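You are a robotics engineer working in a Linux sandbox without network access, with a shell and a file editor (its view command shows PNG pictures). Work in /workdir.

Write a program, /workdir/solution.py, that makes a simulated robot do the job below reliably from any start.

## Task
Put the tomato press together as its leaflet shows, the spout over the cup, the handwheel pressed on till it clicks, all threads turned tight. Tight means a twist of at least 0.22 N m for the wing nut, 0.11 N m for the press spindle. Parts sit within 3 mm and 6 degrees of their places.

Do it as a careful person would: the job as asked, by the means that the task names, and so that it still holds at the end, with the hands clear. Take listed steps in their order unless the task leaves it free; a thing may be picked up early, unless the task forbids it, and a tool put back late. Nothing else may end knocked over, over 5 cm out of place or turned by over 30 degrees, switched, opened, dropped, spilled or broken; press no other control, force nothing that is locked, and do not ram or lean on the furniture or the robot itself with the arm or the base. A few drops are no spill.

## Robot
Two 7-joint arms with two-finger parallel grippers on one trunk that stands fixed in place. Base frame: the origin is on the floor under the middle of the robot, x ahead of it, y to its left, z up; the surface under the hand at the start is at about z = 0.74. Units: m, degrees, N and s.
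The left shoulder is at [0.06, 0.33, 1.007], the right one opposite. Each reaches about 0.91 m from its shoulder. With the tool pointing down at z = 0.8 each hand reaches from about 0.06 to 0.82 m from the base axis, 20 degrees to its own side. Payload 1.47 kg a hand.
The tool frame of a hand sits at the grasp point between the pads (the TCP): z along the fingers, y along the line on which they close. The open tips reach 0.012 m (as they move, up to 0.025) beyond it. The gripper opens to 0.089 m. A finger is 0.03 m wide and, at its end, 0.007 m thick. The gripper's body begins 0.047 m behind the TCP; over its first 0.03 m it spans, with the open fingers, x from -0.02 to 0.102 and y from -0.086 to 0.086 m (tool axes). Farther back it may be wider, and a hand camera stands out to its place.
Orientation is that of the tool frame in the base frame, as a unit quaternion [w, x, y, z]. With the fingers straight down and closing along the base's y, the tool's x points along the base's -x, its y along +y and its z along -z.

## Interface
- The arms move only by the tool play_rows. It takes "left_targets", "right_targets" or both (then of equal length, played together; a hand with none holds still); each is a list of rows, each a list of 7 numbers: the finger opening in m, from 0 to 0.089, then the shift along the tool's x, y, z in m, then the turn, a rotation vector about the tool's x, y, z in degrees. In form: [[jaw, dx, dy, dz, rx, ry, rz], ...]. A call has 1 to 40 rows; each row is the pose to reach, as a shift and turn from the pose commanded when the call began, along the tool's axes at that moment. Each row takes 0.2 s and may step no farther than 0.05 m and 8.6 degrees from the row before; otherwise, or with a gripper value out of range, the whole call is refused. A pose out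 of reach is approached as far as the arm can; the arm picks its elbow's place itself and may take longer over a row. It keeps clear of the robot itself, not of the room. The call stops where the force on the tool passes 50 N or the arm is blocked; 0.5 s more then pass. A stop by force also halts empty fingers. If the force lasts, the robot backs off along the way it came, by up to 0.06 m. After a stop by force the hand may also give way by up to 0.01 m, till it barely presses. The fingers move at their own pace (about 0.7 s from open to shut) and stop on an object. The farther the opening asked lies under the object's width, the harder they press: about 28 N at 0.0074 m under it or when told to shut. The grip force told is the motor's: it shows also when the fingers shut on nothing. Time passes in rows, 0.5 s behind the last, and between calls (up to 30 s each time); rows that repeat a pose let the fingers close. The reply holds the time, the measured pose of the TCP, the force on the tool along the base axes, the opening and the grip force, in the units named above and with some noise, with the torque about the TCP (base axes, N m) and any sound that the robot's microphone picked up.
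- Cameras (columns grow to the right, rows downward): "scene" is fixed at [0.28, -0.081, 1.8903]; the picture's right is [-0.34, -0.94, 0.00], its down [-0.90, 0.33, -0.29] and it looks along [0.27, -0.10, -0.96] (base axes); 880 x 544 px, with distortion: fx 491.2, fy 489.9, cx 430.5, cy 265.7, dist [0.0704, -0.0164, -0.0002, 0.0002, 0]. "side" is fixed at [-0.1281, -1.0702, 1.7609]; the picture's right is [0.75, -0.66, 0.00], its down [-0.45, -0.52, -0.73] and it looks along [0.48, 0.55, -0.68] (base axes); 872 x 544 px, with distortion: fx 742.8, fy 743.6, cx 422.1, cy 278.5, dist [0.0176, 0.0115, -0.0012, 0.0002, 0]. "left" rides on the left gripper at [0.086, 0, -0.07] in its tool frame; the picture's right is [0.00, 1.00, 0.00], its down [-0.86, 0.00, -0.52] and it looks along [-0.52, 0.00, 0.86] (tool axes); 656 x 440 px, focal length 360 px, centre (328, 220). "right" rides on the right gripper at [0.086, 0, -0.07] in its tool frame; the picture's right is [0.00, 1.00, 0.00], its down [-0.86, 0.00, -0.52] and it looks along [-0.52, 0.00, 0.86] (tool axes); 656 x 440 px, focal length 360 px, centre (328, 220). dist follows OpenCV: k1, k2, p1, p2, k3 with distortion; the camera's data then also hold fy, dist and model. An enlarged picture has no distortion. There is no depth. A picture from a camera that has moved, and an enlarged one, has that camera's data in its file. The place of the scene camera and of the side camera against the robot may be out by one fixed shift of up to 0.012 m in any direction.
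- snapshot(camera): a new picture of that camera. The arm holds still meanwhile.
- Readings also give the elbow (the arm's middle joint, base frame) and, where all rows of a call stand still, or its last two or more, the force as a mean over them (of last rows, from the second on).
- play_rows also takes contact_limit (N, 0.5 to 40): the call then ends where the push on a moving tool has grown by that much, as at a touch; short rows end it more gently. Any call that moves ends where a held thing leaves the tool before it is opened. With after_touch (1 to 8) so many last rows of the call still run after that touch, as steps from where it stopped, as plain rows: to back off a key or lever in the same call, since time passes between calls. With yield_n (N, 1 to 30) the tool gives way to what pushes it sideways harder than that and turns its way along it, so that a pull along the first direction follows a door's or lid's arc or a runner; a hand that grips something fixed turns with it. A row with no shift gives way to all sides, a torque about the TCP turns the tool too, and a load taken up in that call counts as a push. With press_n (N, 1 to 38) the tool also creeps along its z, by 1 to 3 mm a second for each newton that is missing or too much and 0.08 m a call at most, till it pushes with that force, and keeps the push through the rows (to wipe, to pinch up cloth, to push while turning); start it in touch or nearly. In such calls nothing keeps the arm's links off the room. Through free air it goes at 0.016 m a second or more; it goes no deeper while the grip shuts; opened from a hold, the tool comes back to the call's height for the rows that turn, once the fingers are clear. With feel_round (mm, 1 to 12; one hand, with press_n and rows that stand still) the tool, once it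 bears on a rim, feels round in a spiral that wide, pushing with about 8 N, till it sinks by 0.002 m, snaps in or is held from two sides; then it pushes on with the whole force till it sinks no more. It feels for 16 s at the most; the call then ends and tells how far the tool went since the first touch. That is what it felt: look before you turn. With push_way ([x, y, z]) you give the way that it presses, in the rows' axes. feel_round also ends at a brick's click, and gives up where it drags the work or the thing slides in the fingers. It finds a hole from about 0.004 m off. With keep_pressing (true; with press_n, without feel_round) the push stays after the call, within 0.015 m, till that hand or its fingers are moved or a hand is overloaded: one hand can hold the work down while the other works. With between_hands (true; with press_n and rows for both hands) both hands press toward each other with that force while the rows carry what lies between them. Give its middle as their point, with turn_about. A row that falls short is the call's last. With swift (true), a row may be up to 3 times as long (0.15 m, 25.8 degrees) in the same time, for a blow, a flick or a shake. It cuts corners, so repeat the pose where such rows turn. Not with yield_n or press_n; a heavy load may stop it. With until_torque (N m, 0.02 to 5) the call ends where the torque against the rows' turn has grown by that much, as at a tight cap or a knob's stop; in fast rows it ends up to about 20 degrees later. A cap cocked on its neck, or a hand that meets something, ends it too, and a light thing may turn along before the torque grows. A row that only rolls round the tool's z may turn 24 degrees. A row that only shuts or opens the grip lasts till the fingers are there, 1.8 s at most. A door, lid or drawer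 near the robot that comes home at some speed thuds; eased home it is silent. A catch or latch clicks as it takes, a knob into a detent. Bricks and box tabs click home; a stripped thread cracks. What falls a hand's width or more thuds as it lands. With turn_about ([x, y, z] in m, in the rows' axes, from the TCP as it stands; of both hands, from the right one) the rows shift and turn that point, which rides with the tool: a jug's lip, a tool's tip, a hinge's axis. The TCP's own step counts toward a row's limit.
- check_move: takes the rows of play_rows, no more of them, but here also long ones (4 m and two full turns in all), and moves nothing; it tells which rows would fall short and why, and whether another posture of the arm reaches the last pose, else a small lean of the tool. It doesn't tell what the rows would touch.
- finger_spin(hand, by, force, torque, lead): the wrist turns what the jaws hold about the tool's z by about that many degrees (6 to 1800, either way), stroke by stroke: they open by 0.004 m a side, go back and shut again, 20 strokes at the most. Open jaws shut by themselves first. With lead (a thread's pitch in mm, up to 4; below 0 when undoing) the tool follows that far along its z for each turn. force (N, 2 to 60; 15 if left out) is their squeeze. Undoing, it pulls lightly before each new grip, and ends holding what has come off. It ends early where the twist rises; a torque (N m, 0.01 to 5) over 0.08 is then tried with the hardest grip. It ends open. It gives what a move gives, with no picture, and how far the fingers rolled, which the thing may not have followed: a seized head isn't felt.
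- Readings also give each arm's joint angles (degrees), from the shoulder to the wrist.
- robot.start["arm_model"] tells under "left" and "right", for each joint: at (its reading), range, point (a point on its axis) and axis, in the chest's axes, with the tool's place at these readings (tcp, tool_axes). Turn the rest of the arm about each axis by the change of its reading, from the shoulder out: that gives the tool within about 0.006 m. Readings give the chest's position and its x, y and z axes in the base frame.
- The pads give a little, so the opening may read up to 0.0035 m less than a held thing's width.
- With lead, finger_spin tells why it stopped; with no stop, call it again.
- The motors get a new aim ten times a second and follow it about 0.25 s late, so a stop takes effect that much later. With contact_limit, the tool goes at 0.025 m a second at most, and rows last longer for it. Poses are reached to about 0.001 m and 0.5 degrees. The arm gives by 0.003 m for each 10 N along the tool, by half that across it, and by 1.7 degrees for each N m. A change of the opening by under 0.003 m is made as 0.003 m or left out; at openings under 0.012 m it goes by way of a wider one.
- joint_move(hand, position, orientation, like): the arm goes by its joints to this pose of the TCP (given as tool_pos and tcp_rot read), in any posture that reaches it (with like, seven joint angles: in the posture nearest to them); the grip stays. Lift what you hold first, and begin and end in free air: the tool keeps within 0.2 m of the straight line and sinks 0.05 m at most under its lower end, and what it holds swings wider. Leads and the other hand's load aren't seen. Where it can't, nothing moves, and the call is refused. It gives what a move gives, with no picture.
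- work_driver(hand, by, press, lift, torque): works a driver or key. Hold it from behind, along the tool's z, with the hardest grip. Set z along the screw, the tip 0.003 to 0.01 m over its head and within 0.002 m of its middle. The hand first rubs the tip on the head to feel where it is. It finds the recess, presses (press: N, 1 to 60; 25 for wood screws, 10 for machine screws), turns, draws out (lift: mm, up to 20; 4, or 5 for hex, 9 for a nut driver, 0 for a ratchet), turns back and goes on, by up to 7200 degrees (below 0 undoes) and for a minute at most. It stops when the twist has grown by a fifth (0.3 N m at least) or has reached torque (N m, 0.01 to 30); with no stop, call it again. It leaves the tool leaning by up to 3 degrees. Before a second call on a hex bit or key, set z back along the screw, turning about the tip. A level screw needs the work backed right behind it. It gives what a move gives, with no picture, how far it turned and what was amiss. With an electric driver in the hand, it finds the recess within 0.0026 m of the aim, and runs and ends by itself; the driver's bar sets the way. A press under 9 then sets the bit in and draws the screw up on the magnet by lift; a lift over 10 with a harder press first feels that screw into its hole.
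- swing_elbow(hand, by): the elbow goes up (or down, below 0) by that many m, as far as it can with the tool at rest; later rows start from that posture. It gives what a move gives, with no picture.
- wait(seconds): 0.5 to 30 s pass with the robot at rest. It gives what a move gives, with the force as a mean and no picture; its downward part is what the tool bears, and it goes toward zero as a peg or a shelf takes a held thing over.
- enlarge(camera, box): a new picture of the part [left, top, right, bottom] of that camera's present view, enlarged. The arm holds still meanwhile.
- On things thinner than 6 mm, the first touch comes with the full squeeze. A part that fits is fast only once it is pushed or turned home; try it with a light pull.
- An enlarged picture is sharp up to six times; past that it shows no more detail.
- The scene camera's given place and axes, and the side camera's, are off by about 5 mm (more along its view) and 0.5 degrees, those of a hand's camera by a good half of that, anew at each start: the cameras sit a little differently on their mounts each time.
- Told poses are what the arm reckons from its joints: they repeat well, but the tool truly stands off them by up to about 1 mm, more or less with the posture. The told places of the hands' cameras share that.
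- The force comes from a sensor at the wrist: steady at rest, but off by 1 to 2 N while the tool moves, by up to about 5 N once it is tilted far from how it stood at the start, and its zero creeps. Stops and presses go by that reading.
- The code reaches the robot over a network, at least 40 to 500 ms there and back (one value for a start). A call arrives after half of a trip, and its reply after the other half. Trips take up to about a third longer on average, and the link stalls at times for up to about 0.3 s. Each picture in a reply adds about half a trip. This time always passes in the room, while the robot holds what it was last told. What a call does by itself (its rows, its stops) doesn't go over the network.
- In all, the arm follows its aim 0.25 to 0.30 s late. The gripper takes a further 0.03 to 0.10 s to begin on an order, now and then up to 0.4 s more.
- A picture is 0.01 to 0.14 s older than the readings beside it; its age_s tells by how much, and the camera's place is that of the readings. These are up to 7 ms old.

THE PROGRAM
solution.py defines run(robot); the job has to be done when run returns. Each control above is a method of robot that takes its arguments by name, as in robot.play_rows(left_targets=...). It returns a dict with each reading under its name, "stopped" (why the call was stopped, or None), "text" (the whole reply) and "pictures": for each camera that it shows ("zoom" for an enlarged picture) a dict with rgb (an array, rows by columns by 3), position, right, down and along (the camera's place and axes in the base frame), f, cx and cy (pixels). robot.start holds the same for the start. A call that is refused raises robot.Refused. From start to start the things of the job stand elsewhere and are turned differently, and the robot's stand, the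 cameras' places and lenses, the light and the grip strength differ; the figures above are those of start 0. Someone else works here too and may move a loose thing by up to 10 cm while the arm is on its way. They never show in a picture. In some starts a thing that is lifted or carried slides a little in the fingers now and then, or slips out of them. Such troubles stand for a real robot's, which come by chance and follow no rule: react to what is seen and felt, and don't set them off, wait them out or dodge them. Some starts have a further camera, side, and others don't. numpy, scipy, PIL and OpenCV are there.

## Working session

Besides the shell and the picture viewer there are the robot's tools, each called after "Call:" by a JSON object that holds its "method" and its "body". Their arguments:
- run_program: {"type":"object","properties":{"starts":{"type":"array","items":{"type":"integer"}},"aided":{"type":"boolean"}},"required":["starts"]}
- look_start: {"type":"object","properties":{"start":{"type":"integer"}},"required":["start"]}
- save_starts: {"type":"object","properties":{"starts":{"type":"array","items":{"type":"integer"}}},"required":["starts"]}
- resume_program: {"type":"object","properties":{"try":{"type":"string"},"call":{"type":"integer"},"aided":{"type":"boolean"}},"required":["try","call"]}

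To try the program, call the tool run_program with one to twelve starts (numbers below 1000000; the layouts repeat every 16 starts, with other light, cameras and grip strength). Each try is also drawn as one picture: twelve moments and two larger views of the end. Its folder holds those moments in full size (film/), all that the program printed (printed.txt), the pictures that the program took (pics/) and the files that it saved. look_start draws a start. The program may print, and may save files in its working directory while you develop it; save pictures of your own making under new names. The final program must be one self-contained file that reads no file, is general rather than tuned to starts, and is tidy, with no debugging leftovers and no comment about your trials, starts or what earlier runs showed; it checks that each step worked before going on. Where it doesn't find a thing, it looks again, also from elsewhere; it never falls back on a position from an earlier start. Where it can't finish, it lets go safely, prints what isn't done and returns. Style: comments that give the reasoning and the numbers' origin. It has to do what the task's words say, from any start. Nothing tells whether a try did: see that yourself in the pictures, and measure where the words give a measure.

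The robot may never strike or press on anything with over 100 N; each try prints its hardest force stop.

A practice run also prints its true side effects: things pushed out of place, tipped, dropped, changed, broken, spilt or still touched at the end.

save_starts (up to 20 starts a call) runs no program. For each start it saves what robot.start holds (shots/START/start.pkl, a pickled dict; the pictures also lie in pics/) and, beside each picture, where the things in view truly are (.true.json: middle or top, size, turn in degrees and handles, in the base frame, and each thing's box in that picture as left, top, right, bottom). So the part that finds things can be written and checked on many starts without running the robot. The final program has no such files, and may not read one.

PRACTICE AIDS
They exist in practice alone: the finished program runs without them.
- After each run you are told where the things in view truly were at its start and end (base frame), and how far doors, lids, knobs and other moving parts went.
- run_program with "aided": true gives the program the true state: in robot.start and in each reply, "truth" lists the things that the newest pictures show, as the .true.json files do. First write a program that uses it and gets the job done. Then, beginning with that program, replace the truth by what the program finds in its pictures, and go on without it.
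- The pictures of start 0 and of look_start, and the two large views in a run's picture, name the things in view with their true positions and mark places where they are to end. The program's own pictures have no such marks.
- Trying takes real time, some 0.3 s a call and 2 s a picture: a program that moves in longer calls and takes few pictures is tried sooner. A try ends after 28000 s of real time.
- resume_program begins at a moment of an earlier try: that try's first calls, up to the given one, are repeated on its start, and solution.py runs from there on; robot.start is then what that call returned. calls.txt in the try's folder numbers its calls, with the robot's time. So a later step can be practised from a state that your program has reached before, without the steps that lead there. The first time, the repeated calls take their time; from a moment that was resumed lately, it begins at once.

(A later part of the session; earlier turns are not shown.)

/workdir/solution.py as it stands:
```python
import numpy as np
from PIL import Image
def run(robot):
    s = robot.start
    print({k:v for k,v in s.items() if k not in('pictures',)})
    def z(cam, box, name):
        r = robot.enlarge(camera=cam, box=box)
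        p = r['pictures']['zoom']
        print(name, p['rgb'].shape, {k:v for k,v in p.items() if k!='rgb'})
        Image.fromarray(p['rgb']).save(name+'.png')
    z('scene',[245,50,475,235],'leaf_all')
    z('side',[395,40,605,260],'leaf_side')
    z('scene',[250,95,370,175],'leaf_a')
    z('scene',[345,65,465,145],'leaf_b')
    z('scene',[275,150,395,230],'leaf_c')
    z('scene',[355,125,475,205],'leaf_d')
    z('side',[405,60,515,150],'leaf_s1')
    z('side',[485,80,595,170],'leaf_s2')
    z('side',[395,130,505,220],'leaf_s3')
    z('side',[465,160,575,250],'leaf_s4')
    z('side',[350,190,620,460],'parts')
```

View /workdir/pics/sc0.png

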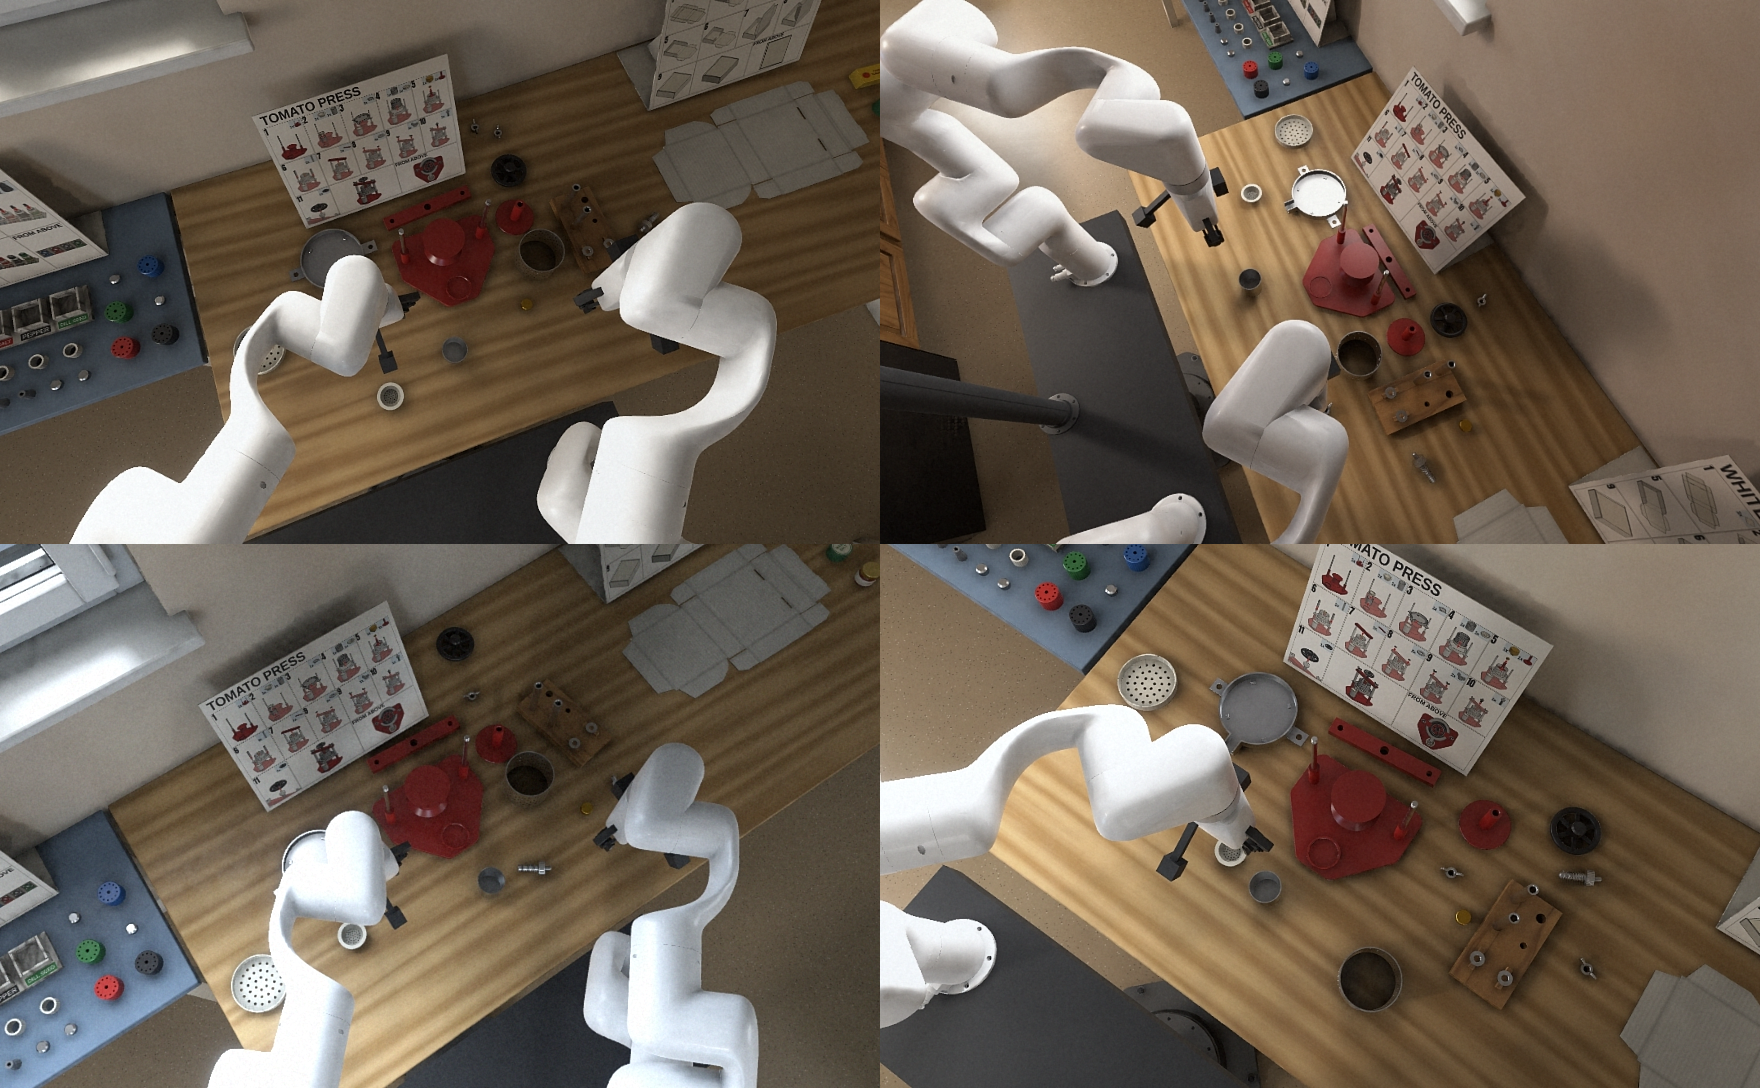

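View /workdir/pics/sc1.png

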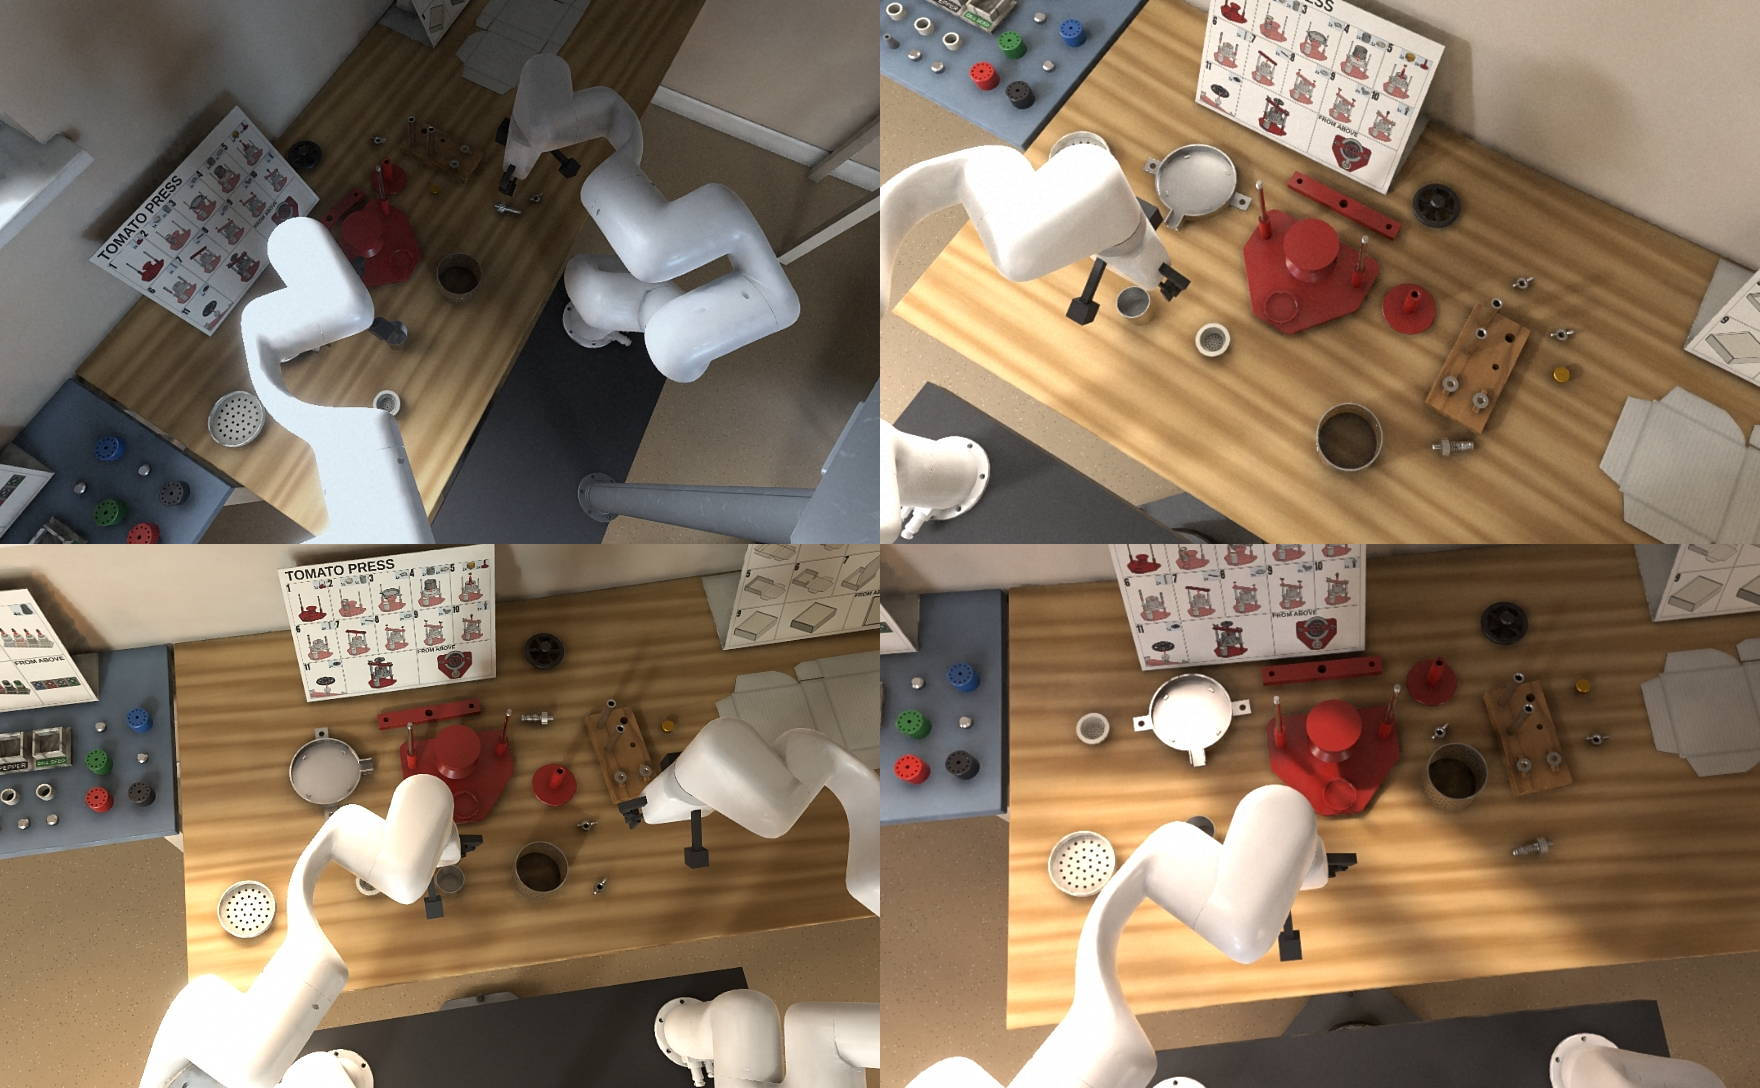

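View /workdir/pics/sc2.png

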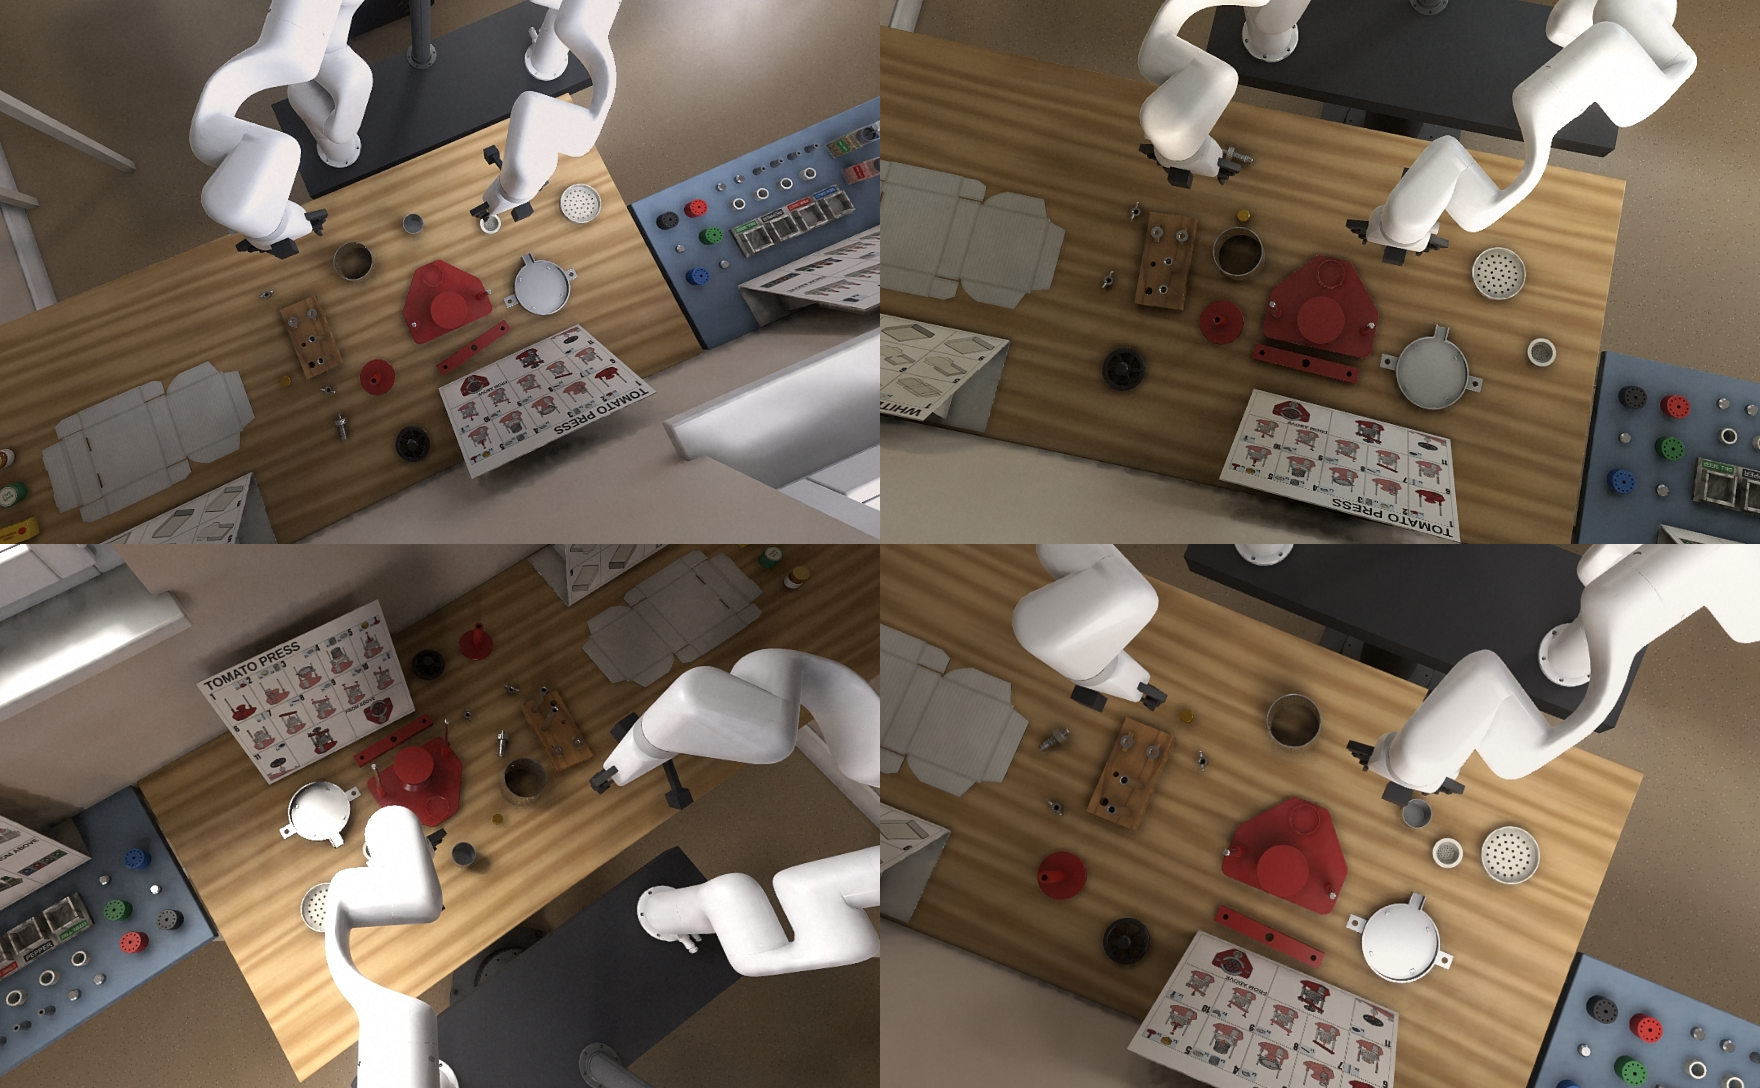

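View /workdir/pics/sc3.png

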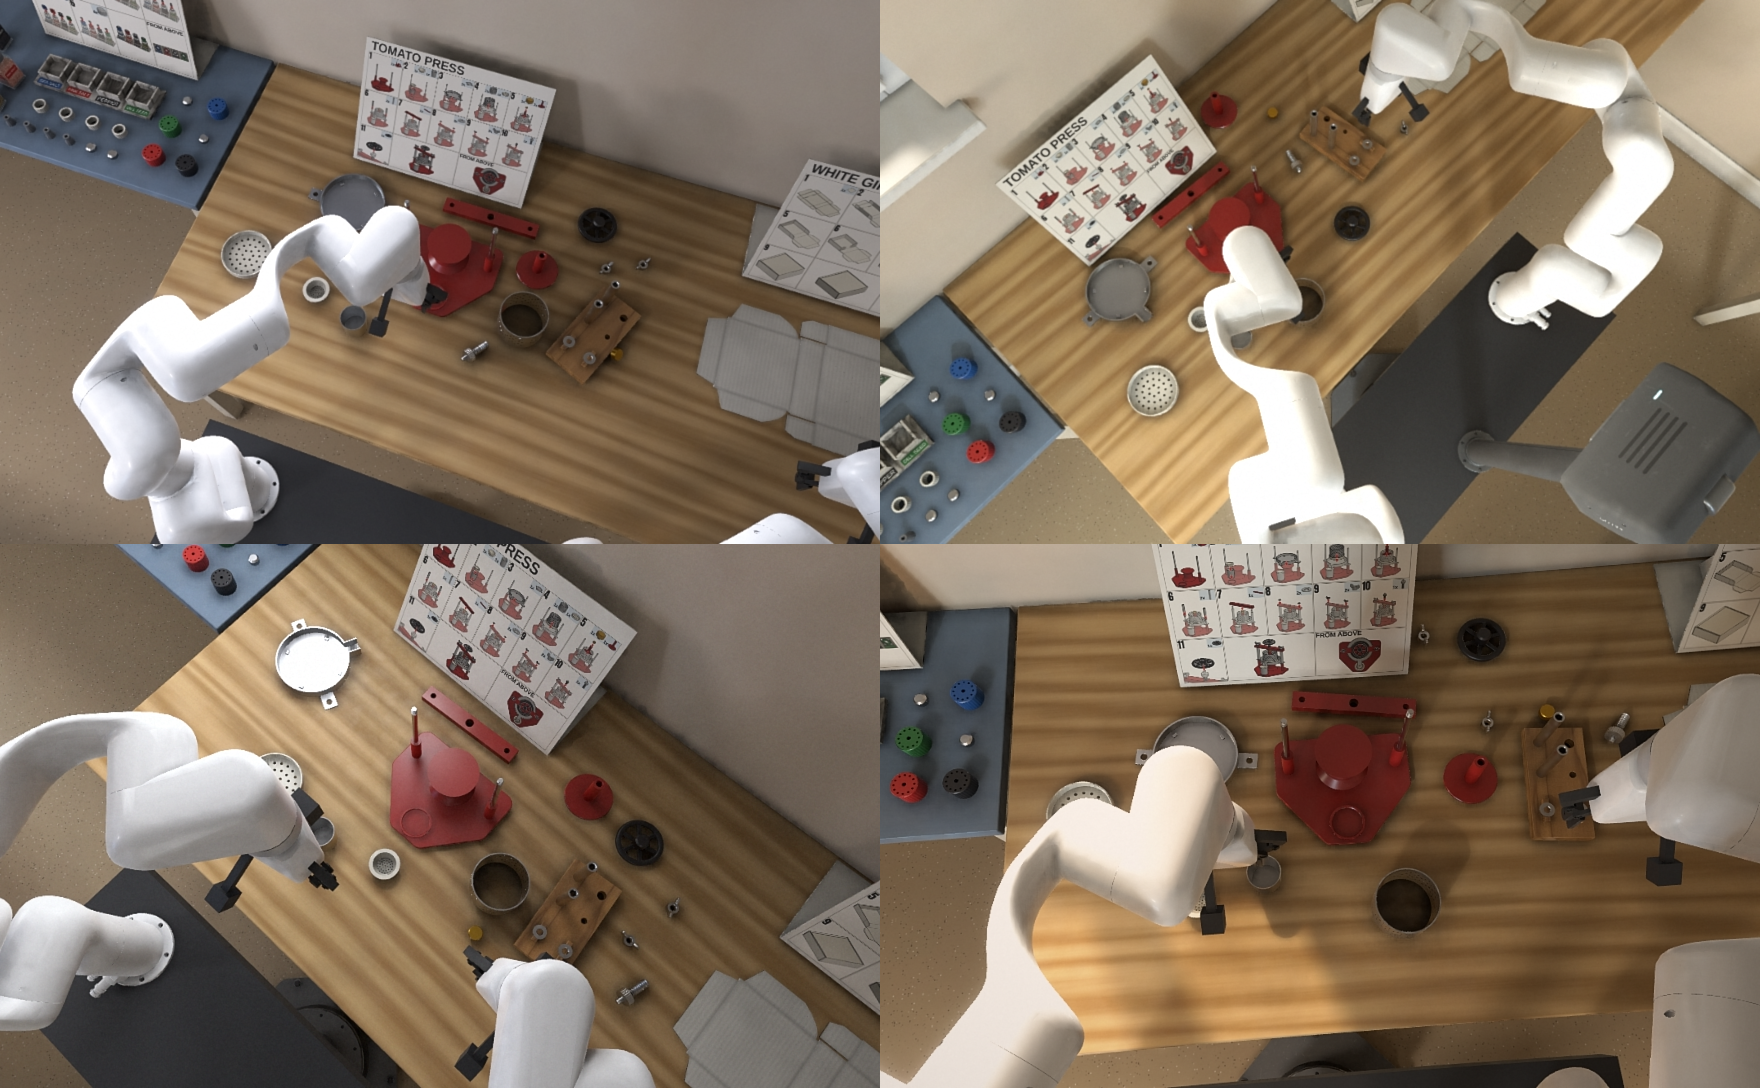

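```bash
cd /workdir; python3 - <<'EOF'
import pickle, json, glob, numpy as np, collections
A=collections.defaultdict(list)
for s in range(16):
    th = {}
    for f in glob.glob(f'shots/{s}/pics/*.true.json'):
        for t in json.load(open(f))['things']:
            th[(t['name'],tuple(t['centre']))]=t
    for k,t in sorted(th.items()):
        A[t['name']].append((s,t['centre'][0],t['centre'][1],t['yaw']))
for n,v in A.items():
    print(n, len(v))
    print('   ',' '.join(f"{s}:({x:.2f},{y:.2f},{int(w)})" for s,x,y,w in v))
EOF
python3 -c "
import numpy, scipy, cv2, PIL; print(numpy.__version__, scipy.__version__, cv2.__version__, PIL.__version__)"; pip list 2>/dev/null | head -40; which gcc g++ cc
```

```text
crossbeam 16
    0:(0.73,-0.23,-86) 1:(0.76,0.01,91) 2:(0.74,-0.28,-94) 3:(0.79,-0.07,-85) 4:(0.73,-0.24,-102) 5:(0.79,0.02,-90) 6:(0.78,0.06,-88) 7:(0.81,0.02,-90) 8:(0.74,-0.21,-80) 9:(0.76,-0.10,-92) 10:(0.78,-0.04,-91) 11:(0.80,-0.01,-93) 12:(0.79,0.06,-90) 13:(0.80,0.03,-94) 14:(0.79,0.17,-88) 15:(0.79,-0.12,-99)
drain tray 16
    0:(0.53,0.24,77) 1:(0.71,0.49,25) 2:(0.48,0.26,94) 3:(0.65,0.39,-57) 4:(0.62,0.25,-174) 5:(0.63,0.49,-102) 6:(0.41,0.48,142) 7:(0.49,0.47,-180) 8:(0.49,0.23,131) 9:(0.49,0.26,-95) 10:(0.51,0.32,-51) 11:(0.48,0.36,-89) 12:(0.52,0.55,-16) 13:(0.52,0.42,141) 14:(0.44,0.38,167) 15:(0.62,0.37,-2)
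handwheel 16
    0:(0.76,-0.46,-101) 1:(0.81,-0.20,-91) 2:(0.91,-0.50,138) 3:(0.86,-0.43,21) 4:(0.90,-0.37,125) 5:(0.88,-0.13,-86) 6:(0.90,-0.22,19) 7:(0.87,-0.34,166) 8:(0.90,-0.46,-134) 9:(0.85,-0.47,37) 10:(0.91,-0.24,-123) 11:(0.91,-0.27,146) 12:(0.86,-0.18,-169) 13:(0.47,-0.20,-157) 14:(0.82,-0.23,158) 15:(0.90,-0.37,-16)
juice cup 16
    0:(0.38,-0.17,-100) 1:(0.41,0.09,-50) 2:(0.38,-0.23,-32) 3:(0.45,-0.04,-151) 4:(0.42,-0.07,63) 5:(0.44,0.23,62) 6:(0.40,0.07,27) 7:(0.51,0.26,-22) 8:(0.37,-0.23,40) 9:(0.48,0.04,-82) 10:(0.43,-0.01,171) 11:(0.47,0.16,162) 12:(0.45,0.25,-74) 13:(0.45,0.20,-117) 14:(0.42,0.23,-174) 15:(0.48,0.06,-95)
juice pan 16
    0:(0.67,0.02,-88) 1:(0.67,0.26,-89) 2:(0.61,0.04,-86) 3:(0.71,0.18,-89) 4:(0.65,0.05,-81) 5:(0.69,0.28,-84) 6:(0.68,0.28,1) 7:(0.73,0.27,-86) 8:(0.65,0.03,-90) 9:(0.71,0.17,-92) 10:(0.71,0.21,-92) 11:(0.70,0.23,-90) 12:(0.71,0.37,-89) 13:(0.73,0.31,-89) 14:(0.69,0.50,64) 15:(0.69,0.17,-96)
press basket 16
    0:(0.52,-0.43,-90) 1:(0.56,-0.19,10) 2:(0.53,-0.43,-90) 3:(0.42,-0.27,-168) 4:(0.37,-0.25,-165) 5:(0.42,-0.20,-156) 6:(0.40,-0.11,61) 7:(0.57,-0.19,-97) 8:(0.40,-0.41,94) 9:(0.57,-0.28,-86) 10:(0.50,-0.24,-83) 11:(0.40,-0.12,-112) 12:(0.57,-0.09,-90) 13:(0.41,0.04,10) 14:(0.57,-0.08,-96) 15:(0.41,-0.16,-166)
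press spindle 16
    0:(0.51,-0.72,-140) 1:(0.58,-0.46,-79) 2:(0.36,-0.33,104) 3:(0.79,-0.48,-160) 4:(0.36,-0.49,149) 5:(0.50,-0.35,24) 6:(0.74,-0.17,77) 7:(0.43,-0.31,179) 8:(0.78,-0.61,-11) 9:(0.35,-0.34,23) 10:(0.61,-0.27,61) 11:(0.60,-0.55,-109) 12:(0.47,-0.01,37) 13:(0.68,-0.21,-98) 14:(0.59,-0.38,-98) 15:(0.70,-0.58,-39)
pressing plate 16
    0:(0.64,-0.43,-88) 1:(0.70,-0.19,-80) 2:(0.64,-0.44,-89) 3:(0.78,-0.30,-88) 4:(0.67,-0.42,-93) 5:(0.68,-0.18,-104) 6:(0.58,-0.18,-83) 7:(0.77,-0.18,-98) 8:(0.71,-0.48,-92) 9:(0.71,-0.29,-63) 10:(0.89,-0.38,-64) 11:(0.84,-0.43,-45) 12:(0.71,-0.08,-85) 13:(0.92,-0.18,18) 14:(0.83,-0.10,176) 15:(0.63,-0.31,-2)
seed sieve 16
    0:(0.33,-0.01,148) 1:(0.51,0.34,-124) 2:(0.46,0.06,-142) 3:(0.47,0.05,-93) 4:(0.36,0.07,-51) 5:(0.45,0.09,-71) 6:(0.43,0.23,-98) 7:(0.73,0.45,144) 8:(0.45,-0.03,-160) 9:(0.63,0.38,-175) 10:(0.56,0.15,5) 11:(0.52,0.25,-1) 12:(0.49,0.36,-4) 13:(0.56,0.23,-40) 14:(0.46,0.10,114) 15:(0.45,0.17,52)
spacer tube 32
    0:(0.56,-0.55,-90) 0:(0.62,-0.55,-90) 1:(0.66,-0.29,-93) 1:(0.72,-0.30,-93) 2:(0.61,-0.56,-80) 2:(0.66,-0.55,-80) 3:(0.63,-0.41,-92) 3:(0.69,-0.41,-92) 4:(0.61,-0.53,-91) 4:(0.66,-0.53,-91) 5:(0.65,-0.30,-90) 5:(0.71,-0.30,-90) 6:(0.64,-0.31,-84) 6:(0.70,-0.30,-84) 7:(0.65,-0.31,-83) 7:(0.70,-0.30,-83) 8:(0.55,-0.57,-90) 8:(0.61,-0.57,-90) 9:(0.62,-0.41,-86) 9:(0.68,-0.40,-86) 10:(0.58,-0.38,-101) 10:(0.64,-0.39,-101) 11:(0.62,-0.36,-90) 11:(0.68,-0.36,-90) 12:(0.62,-0.22,-113) 12:(0.67,-0.24,-113) 13:(0.64,-0.30,-83) 13:(0.70,-0.30,-83) 14:(0.63,-0.18,-86) 14:(0.69,-0.18,-86) 15:(0.62,-0.43,-95) 15:(0.68,-0.43,-95)
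thrust pad 16
    0:(0.42,-0.37,-40) 1:(0.71,-0.42,-118) 2:(0.41,-0.51,10) 3:(0.61,-0.35,37) 4:(0.55,-0.45,166) 5:(0.69,-0.45,27) 6:(0.68,-0.45,161) 7:(0.72,-0.45,-57) 8:(0.62,-0.70,57) 9:(0.48,-0.30,-12) 10:(0.46,-0.14,21) 11:(0.46,-0.33,-109) 12:(0.57,-0.29,-58) 13:(0.81,-0.27,-107) 14:(0.48,-0.11,104) 15:(0.74,-0.46,67)
washer 32
    0:(0.49,-0.60,-90) 0:(0.49,-0.55,-90) 1:(0.59,-0.34,-93) 1:(0.59,-0.29,-93) 2:(0.54,-0.57,-80) 2:(0.55,-0.62,-80) 3:(0.56,-0.46,-92) 3:(0.56,-0.40,-92) 4:(0.54,-0.58,-91) 4:(0.54,-0.53,-91) 5:(0.58,-0.35,-90) 5:(0.58,-0.30,-90) 6:(0.57,-0.31,-84) 6:(0.58,-0.37,-84) 7:(0.58,-0.31,-83) 7:(0.58,-0.37,-83) 8:(0.48,-0.63,-90) 8:(0.48,-0.57,-90) 9:(0.55,-0.41,-86) 9:(0.56,-0.47,-86) 10:(0.51,-0.42,-101) 10:(0.52,-0.36,-101) 11:(0.55,-0.36,-90) 11:(0.56,-0.41,-90) 12:(0.54,-0.24,-113) 12:(0.56,-0.19,-113) 13:(0.57,-0.31,-83) 13:(0.58,-0.36,-83) 14:(0.56,-0.19,-86) 14:(0.56,-0.24,-86) 15:(0.55,-0.47,-95) 15:(0.56,-0.42,-95)
wing nut 32
    0:(0.87,-0.47,166) 0:(0.90,-0.42,175) 1:(0.44,-0.26,19) 1:(0.91,-0.19,-151) 2:(0.41,-0.60,177) 2:(0.77,-0.46,72) 3:(0.65,-0.57,-116) 3:(0.67,-0.29,105) 4:(0.31,-0.56,59) 4:(0.76,-0.50,21) 5:(0.76,-0.43,-53) 5:(0.81,-0.33,143) 6:(0.35,-0.23,-48) 6:(0.48,-0.23,91) 7:(0.62,-0.46,-92) 7:(0.66,-0.18,-52) 8:(0.38,-0.67,-89) 8:(0.68,-0.61,-124) 9:(0.52,-0.53,174) 9:(0.68,-0.55,-16) 10:(0.72,-0.38,34) 10:(0.73,-0.24,165) 11:(0.53,-0.27,28) 11:(0.73,-0.49,-115) 12:(0.76,-0.23,151) 12:(0.79,-0.30,145) 13:(0.55,-0.47,152) 13:(0.65,-0.45,-52) 14:(0.66,-0.32,-98) 14:(0.76,-0.34,-169) 15:(0.73,-0.35,-11) 15:(0.92,-0.26,7)
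2.3.5 1.16.1 4.12.0 12.3.0which: no gcc in (/usr/local/sbin:/usr/local/bin:/usr/sbin:/usr/bin:/sbin:/bin)
which: no g++ in (/usr/local/sbin:/usr/local/bin:/usr/sbin:/usr/bin:/sbin:/bin)
which: no cc in (/usr/local/sbin:/usr/local/bin:/usr/sbin:/usr/bin:/sbin:/bin)
```

View /workdir/runs/001_start0/film.png

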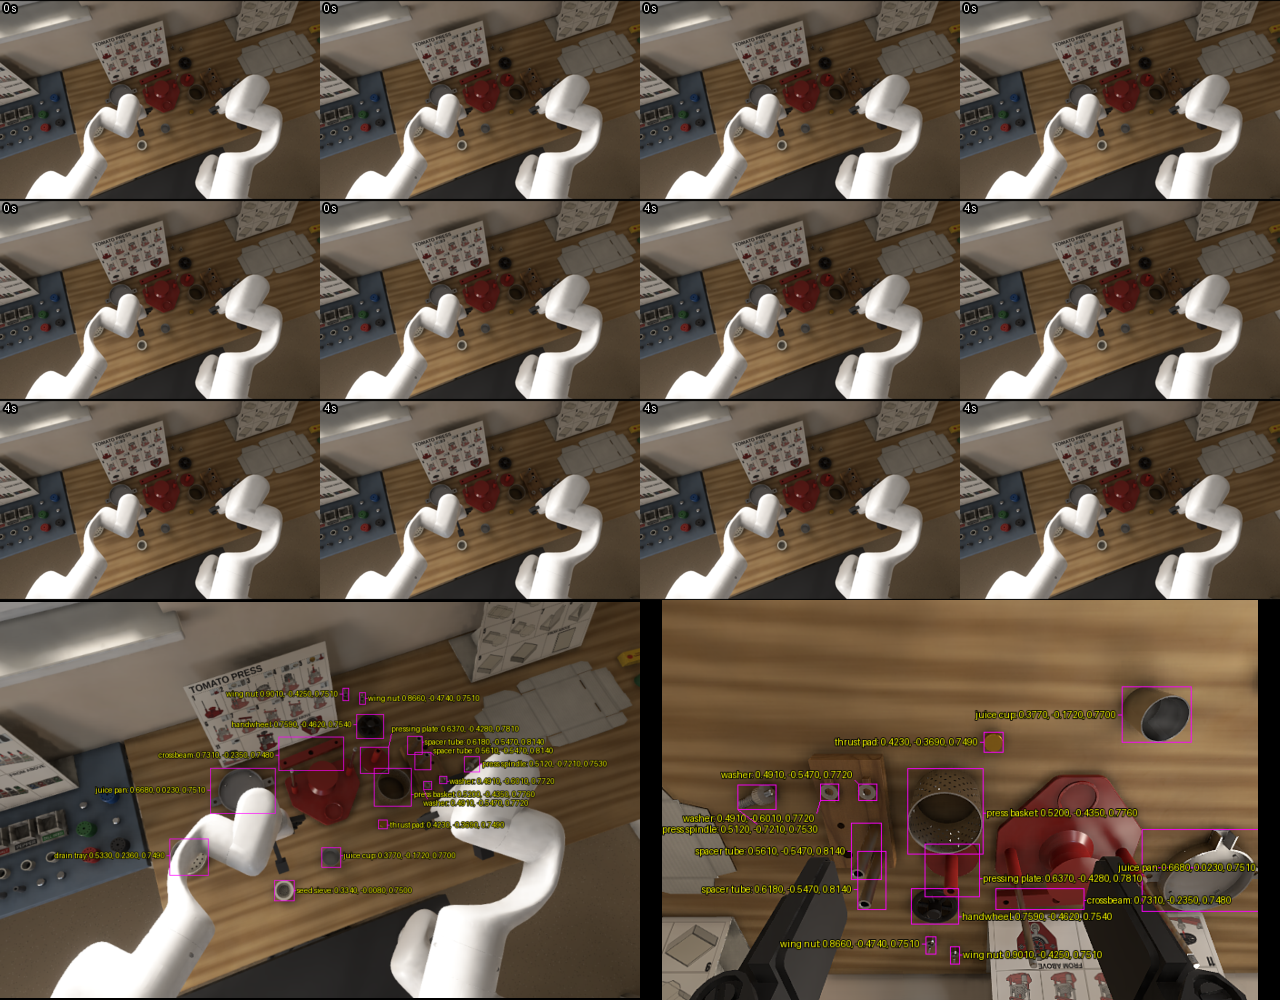

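```bash
mkdir -p /workdir/dev; cd /workdir; cat > dev/lib0.py <<'EOF'
import numpy as np, time, pickle, os
from PIL import Image
from scipy.spatial.transform import Rotation as Rot
np.set_printoptions(precision=4, suppress=True, linewidth=200)
def quat_R(q):
    return Rot.from_quat([q[1],q[2],q[3],q[0]]).as_matrix()
DOWN=np.diag([-1.,1,-1])
def Rz(a): return Rot.from_euler('z',a,degrees=True).as_matrix()
def Ry(a): return Rot.from_euler('y',a,degrees=True).as_matrix()
def Rx(a): return Rot.from_euler('x',a,degrees=True).as_matrix()
class Arm:
    def __init__(s, robot, side):
        s.robot=robot; s.side=side; s.read(robot.start); s.jaw=min(0.089,s.width); s.cp=s.p.copy(); s.cR=s.R.copy()
    def read(s,r):
        s.r=r; s.p=np.array(r[s.side+'_tool_pos']); s.R=quat_R(r[s.side+'_tcp_rot']); s.width=r[s.side+'_width']; s.F=np.array(r[s.side+'_ft_force']); s.T=np.array(r[s.side+'_ft_torque']); s.q=np.array(r[s.side+'_joint angles'])
    def rows(s,p,R,jaw,step=0.045,turn=8):
        d=s.cR.T@(np.array(p)-s.cp); w=Rot.from_matrix(s.cR.T@R).as_rotvec(degrees=True)
        n=max(1,int(np.ceil(max(np.linalg.norm(d)/step,np.linalg.norm(w)/turn))))
        return [[jaw,*(d*k/n),*(w*k/n)] for k in range(1,n+1)]
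    def move(s,p=None,R=None,jaw=None,step=0.045,turn=8,hold=0,**kw):
        p=s.cp if p is None else np.array(p,float); R=s.cR if R is None else R
        if jaw is not None: s.jaw=jaw
        rows=s.rows(p,R,s.jaw,step,turn); rows+= [rows[-1]]*hold
        t=time.time()
        r=s.robot.play_rows(**{s.side+'_targets':[[float(v) for v in x] for x in rows]},**kw)
        s.read(r)
        if r['stopped']: s.cp=s.p.copy(); s.cR=s.R.copy()
        else: s.cp=p.copy(); s.cR=R.copy()
        print(f"{s.side} t={r['t']:.1f} real={time.time()-t:.2f} n={len(rows)} p={s.p} err={(s.p-p)*1000} rerr={Rot.from_matrix(s.R@R.T).as_rotvec(degrees=True)} w={s.width} F={s.F} q={s.q} stop={r['stopped']} pics={list(r.get('pictures',{}))}")
        return r
    def snap(s,name,box=None):
        t=time.time()
        if box is None: r=s.robot.snapshot(camera=s.side); p=r['pictures'][s.side]
        else: r=s.robot.enlarge(camera=s.side,box=box); p=r['pictures']['zoom']
        pickle.dump(dict(pic=p,p=s.p,R=s.R,cp=s.cp,cR=s.cR,q=s.q,w=s.width,truth=r.get('truth')),open(name+'.pkl','wb'))
        Image.fromarray(p['rgb']).save(name+'.png')
        print('snap',name,round(time.time()-t,2),s.cR.T@(p['position']-s.cp),s.cR.T@p['along'],s.cR.T@p['right'],p['f'],p['cx'],p['cy'],p['rgb'].shape)
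        return r
EOF
cat > dev/e1.py <<'EOF'
def run(robot):
    print(os.getcwd(), os.listdir('.'), os.path.exists('/workdir/dev'))
    L=Arm(robot,'left'); R=Arm(robot,'right')
    r=L.move([0.35,0.35,1.1])
    print(r['text']); print(r.keys())
    r=R.move([0.35,-0.3,1.1])
    r=R.snap('a0'); print(r['text']); print(r.keys())
    r=robot.snapshot(camera='scene')
    r=robot.check_move(right_targets=[[0.089,-0.6,0,0.3,0,0,0]]); print(r['text']); print(r.keys())
    r=robot.check_move(right_targets=[[0.089,-0.5,0,0.3,0,0,0]]); print(r['text'])
    R.move([0.55,-0.22,1.10]); R.snap('a1')
    R.snap('a1z',[164,110,492,330])
    R.move([0.55,-0.22,1.10],jaw=0.0,hold=3); R.snap('a2')
    R.move([0.55,-0.22,1.10],jaw=0.04,hold=3); R.snap('a3')
    R.move(jaw=0.089,hold=3)
    R.move([0.55,-0.22,1.10],Rz(90)@DOWN); R.snap('a4')
    R.move([0.55,-0.22,1.10],Rz(0)@DOWN);
    R.move([0.55,-0.22,1.10],Rz(-90)@DOWN); R.snap('a5')
    R.move([0.55,-0.22,1.10],Rz(-179)@DOWN); R.snap('a6')
    r=robot.wait(seconds=1); print(r['text'])
EOF
cat dev/lib0.py dev/e1.py > solution.py
```

```text
(no output)
```

Call:
{"method": "run_program", "body": {"starts": [0]}}

```text
start 0: the program ran to its end; ended at 25 s after 22 calls; force stops 0; side effects: none; picture: runs/003_start0/film.png
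truly, at the start (base frame, m): juice cup middle [0.377, -0.172, 0.77], turned -100.0 degrees; seed sieve middle [0.334, -0.008, 0.75], turned 148.0 degrees; juice pan middle [0.668, 0.023, 0.751], turned -88.0 degrees; drain tray middle [0.533, 0.236, 0.749], turned 77.0 degrees; press basket middle [0.52, -0.435, 0.776], turned -90.0 degrees; pressing plate middle [0.637, -0.428, 0.781], turned -88.0 degrees; thrust pad middle [0.423, -0.369, 0.749], turned -40.0 degrees; spacer tube middle [0.561, -0.547, 0.814], turned -90.0 degrees; washer middle [0.491, -0.547, 0.772], turned -90.0 degrees; spacer tube middle [0.618, -0.547, 0.814], turned -90.0 degrees; washer middle [0.491, -0.601, 0.772], turned -90.0 degrees; crossbeam middle [0.731, -0.235, 0.748], turned -86.0 degrees; wing nut middle [0.901, -0.425, 0.751], turned 175.0 degrees; wing nut middle [0.866, -0.474, 0.751], turned 166.0 degrees; press spindle middle [0.512, -0.721, 0.753], turned -140.0 degrees; handwheel middle [0.759, -0.462, 0.754], turned -101.0 degrees
truly, at the end (base frame, m): juice cup middle [0.377, -0.172, 0.77], turned -100.0 degrees; seed sieve middle [0.334, -0.008, 0.75], turned 148.0 degrees; juice pan middle [0.668, 0.023, 0.751], turned -88.0 degrees; drain tray middle [0.533, 0.236, 0.749], turned 77.0 degrees; press basket middle [0.52, -0.435, 0.776], turned -90.0 degrees; pressing plate middle [0.637, -0.428, 0.781], turned -88.0 degrees; thrust pad middle [0.423, -0.369, 0.749], turned -40.0 degrees; spacer tube middle [0.561, -0.547, 0.814], turned -90.0 degrees; washer middle [0.491, -0.547, 0.772], turned -90.0 degrees; spacer tube middle [0.618, -0.547, 0.814], turned -90.0 degrees; washer middle [0.491, -0.601, 0.772], turned -90.0 degrees; crossbeam middle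 [0.731, -0.235, 0.748], turned -86.0 degrees; wing nut middle [0.901, -0.425, 0.751], turned 175.0 degrees; wing nut middle [0.866, -0.474, 0.751], turned 166.0 degrees; press spindle middle [0.512, -0.721, 0.753], turned -140.0 degrees; handwheel middle [0.759, -0.462, 0.754], turned -101.0 degrees
.856 ] [ 0.0008  1.     -0.001 ] 360.1 328.0 220.0 (440, 656, 3)
right t=11.6 real=0.85 n=4 p=[ 0.5501 -0.2209  1.1004] err=[ 0.1 -0.9  0.4] rerr=[0. 0. 0.] w=0.0399 F=[-0.1 -0.4 -0.1] q=[-99.6 -34.3  85.2  86.8  34.4  95.3 168.2] stop=None pics=[]
snap a3 0.71 [ 0.0869 -0.0009 -0.0698] [-0.5169  0.0012  0.856 ] [ 0.0008  1.     -0.001 ] 360.1 328.0 220.0 (440, 656, 3)
right t=13.7 real=0.78 n=4 p=[ 0.5501 -0.2209  1.1004] err=[ 0.1 -0.9  0.4] rerr=[0. 0. 0.] w=0.0889 F=[0.2 0.  0. ] q=[-99.6 -34.3  85.2  86.8  34.4  95.3 168.2] stop=None pics=[]
right t=16.8 real=1.27 n=12 p=[ 0.55   -0.2205  1.1004] err=[ 0.  -0.5  0.4] rerr=[-0.    -0.162  0.081] w=0.0889 F=[ 0.3 -0.2  0.1] q=[-100.6  -18.   100.3   88.4   17.7   88.3   89.6] stop=None pics=[]
snap a4 0.71 [ 0.0867  0.0002 -0.07  ] [-0.5174  0.0011  0.8557] [0.0025 1.     0.0002] 360.1 328.0 220.0 (440, 656, 3)
right t=20.1 real=1.32 n=12 p=[ 0.5505 -0.22    1.1006] err=[0.5 0.  0.6] rerr=[-0.2292 -0.1146  0.    ] w=0.0889 F=[0. 0. 0.] q=[-99.7 -35.   84.8  86.7  34.8  95.5 168. ] stop=None pics=[]
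right t=21.8 real=0.75 n=12 p=[ 0.5501 -0.22    1.0999] err=[ 0.1  0.  -0.1] rerr=[ 0.     -0.1702 61.6216] w=0.0889 F=[-0.4 -0.1  0. ] q=[-127.8  -83.3   39.7   81.9   89.4  140.5  175.3] stop=None pics=[]
snap a5 0.53 [ 0.0409 -0.0768 -0.0696] [-0.2461  0.4544  0.8561] [0.8794 0.4761 0.0001] 360.1 328.0 220.0 (440, 656, 3)
right t=22.9 real=0.46 n=12 p=[ 0.5497 -0.2205  1.1004] err=[-0.3 -0.5  0.4] rerr=[  0.       0.     150.5105] w=0.0889 F=[ 0.2 -0.1 -0.2] q=[-127.9  -83.1   39.8   81.7   89.2  140.5  175.2] stop=None pics=[]
snap a6 0.47 [-0.0761 -0.0419 -0.0698] [0.449  0.2534 0.8568] [ 0.4915 -0.8709 -0.0001] 360.1 328.0 220.0 (440, 656, 3)
t: 24.8
left_tool_pos: [0.3503, 0.3485, 1.1002]
left_tcp_rot: [0.0, 0.0, 1.0, 0.0]
left_ft_force: [0.1, 0.0, -0.1]
left_mean force: [0.03, -0.01, 0.03]
left_ft_torque: [0.0, 0.01, 0.01]
left_width: 0.0889
left_gripper_force: 0.1
left_joint angles: [23.8, -38.4, -17.9, 126.5, -11.0, 90.6, -170.5]
left_elbow: [-0.0641, 0.402, 1.268]
right_tool_pos: [0.5497, -0.2205, 1.1004]
right_tcp_rot: [0.0, 0.246, 0.969, 0.0]
right_ft_force: [0.2, -0.1, -0.3]
right_mean force: [0.21, -0.13, -0.16]
right_ft_torque: [0.01, 0.02, 0.0]
right_width: 0.0889
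right_gripper_force: 0.0
right_joint angles: [-127.9, -83.1, 39.8, 81.7, 89.2, 140.5, 175.2]
right_elbow: [0.262, -0.125, 1.0822]
chest position: [0.0001, 0.0, 1.0069]
chest axes: [[1.0, 0.0, 0.0], [0.0, 1.0, 0.0], [0.0, 0.0, 1.0]]
```

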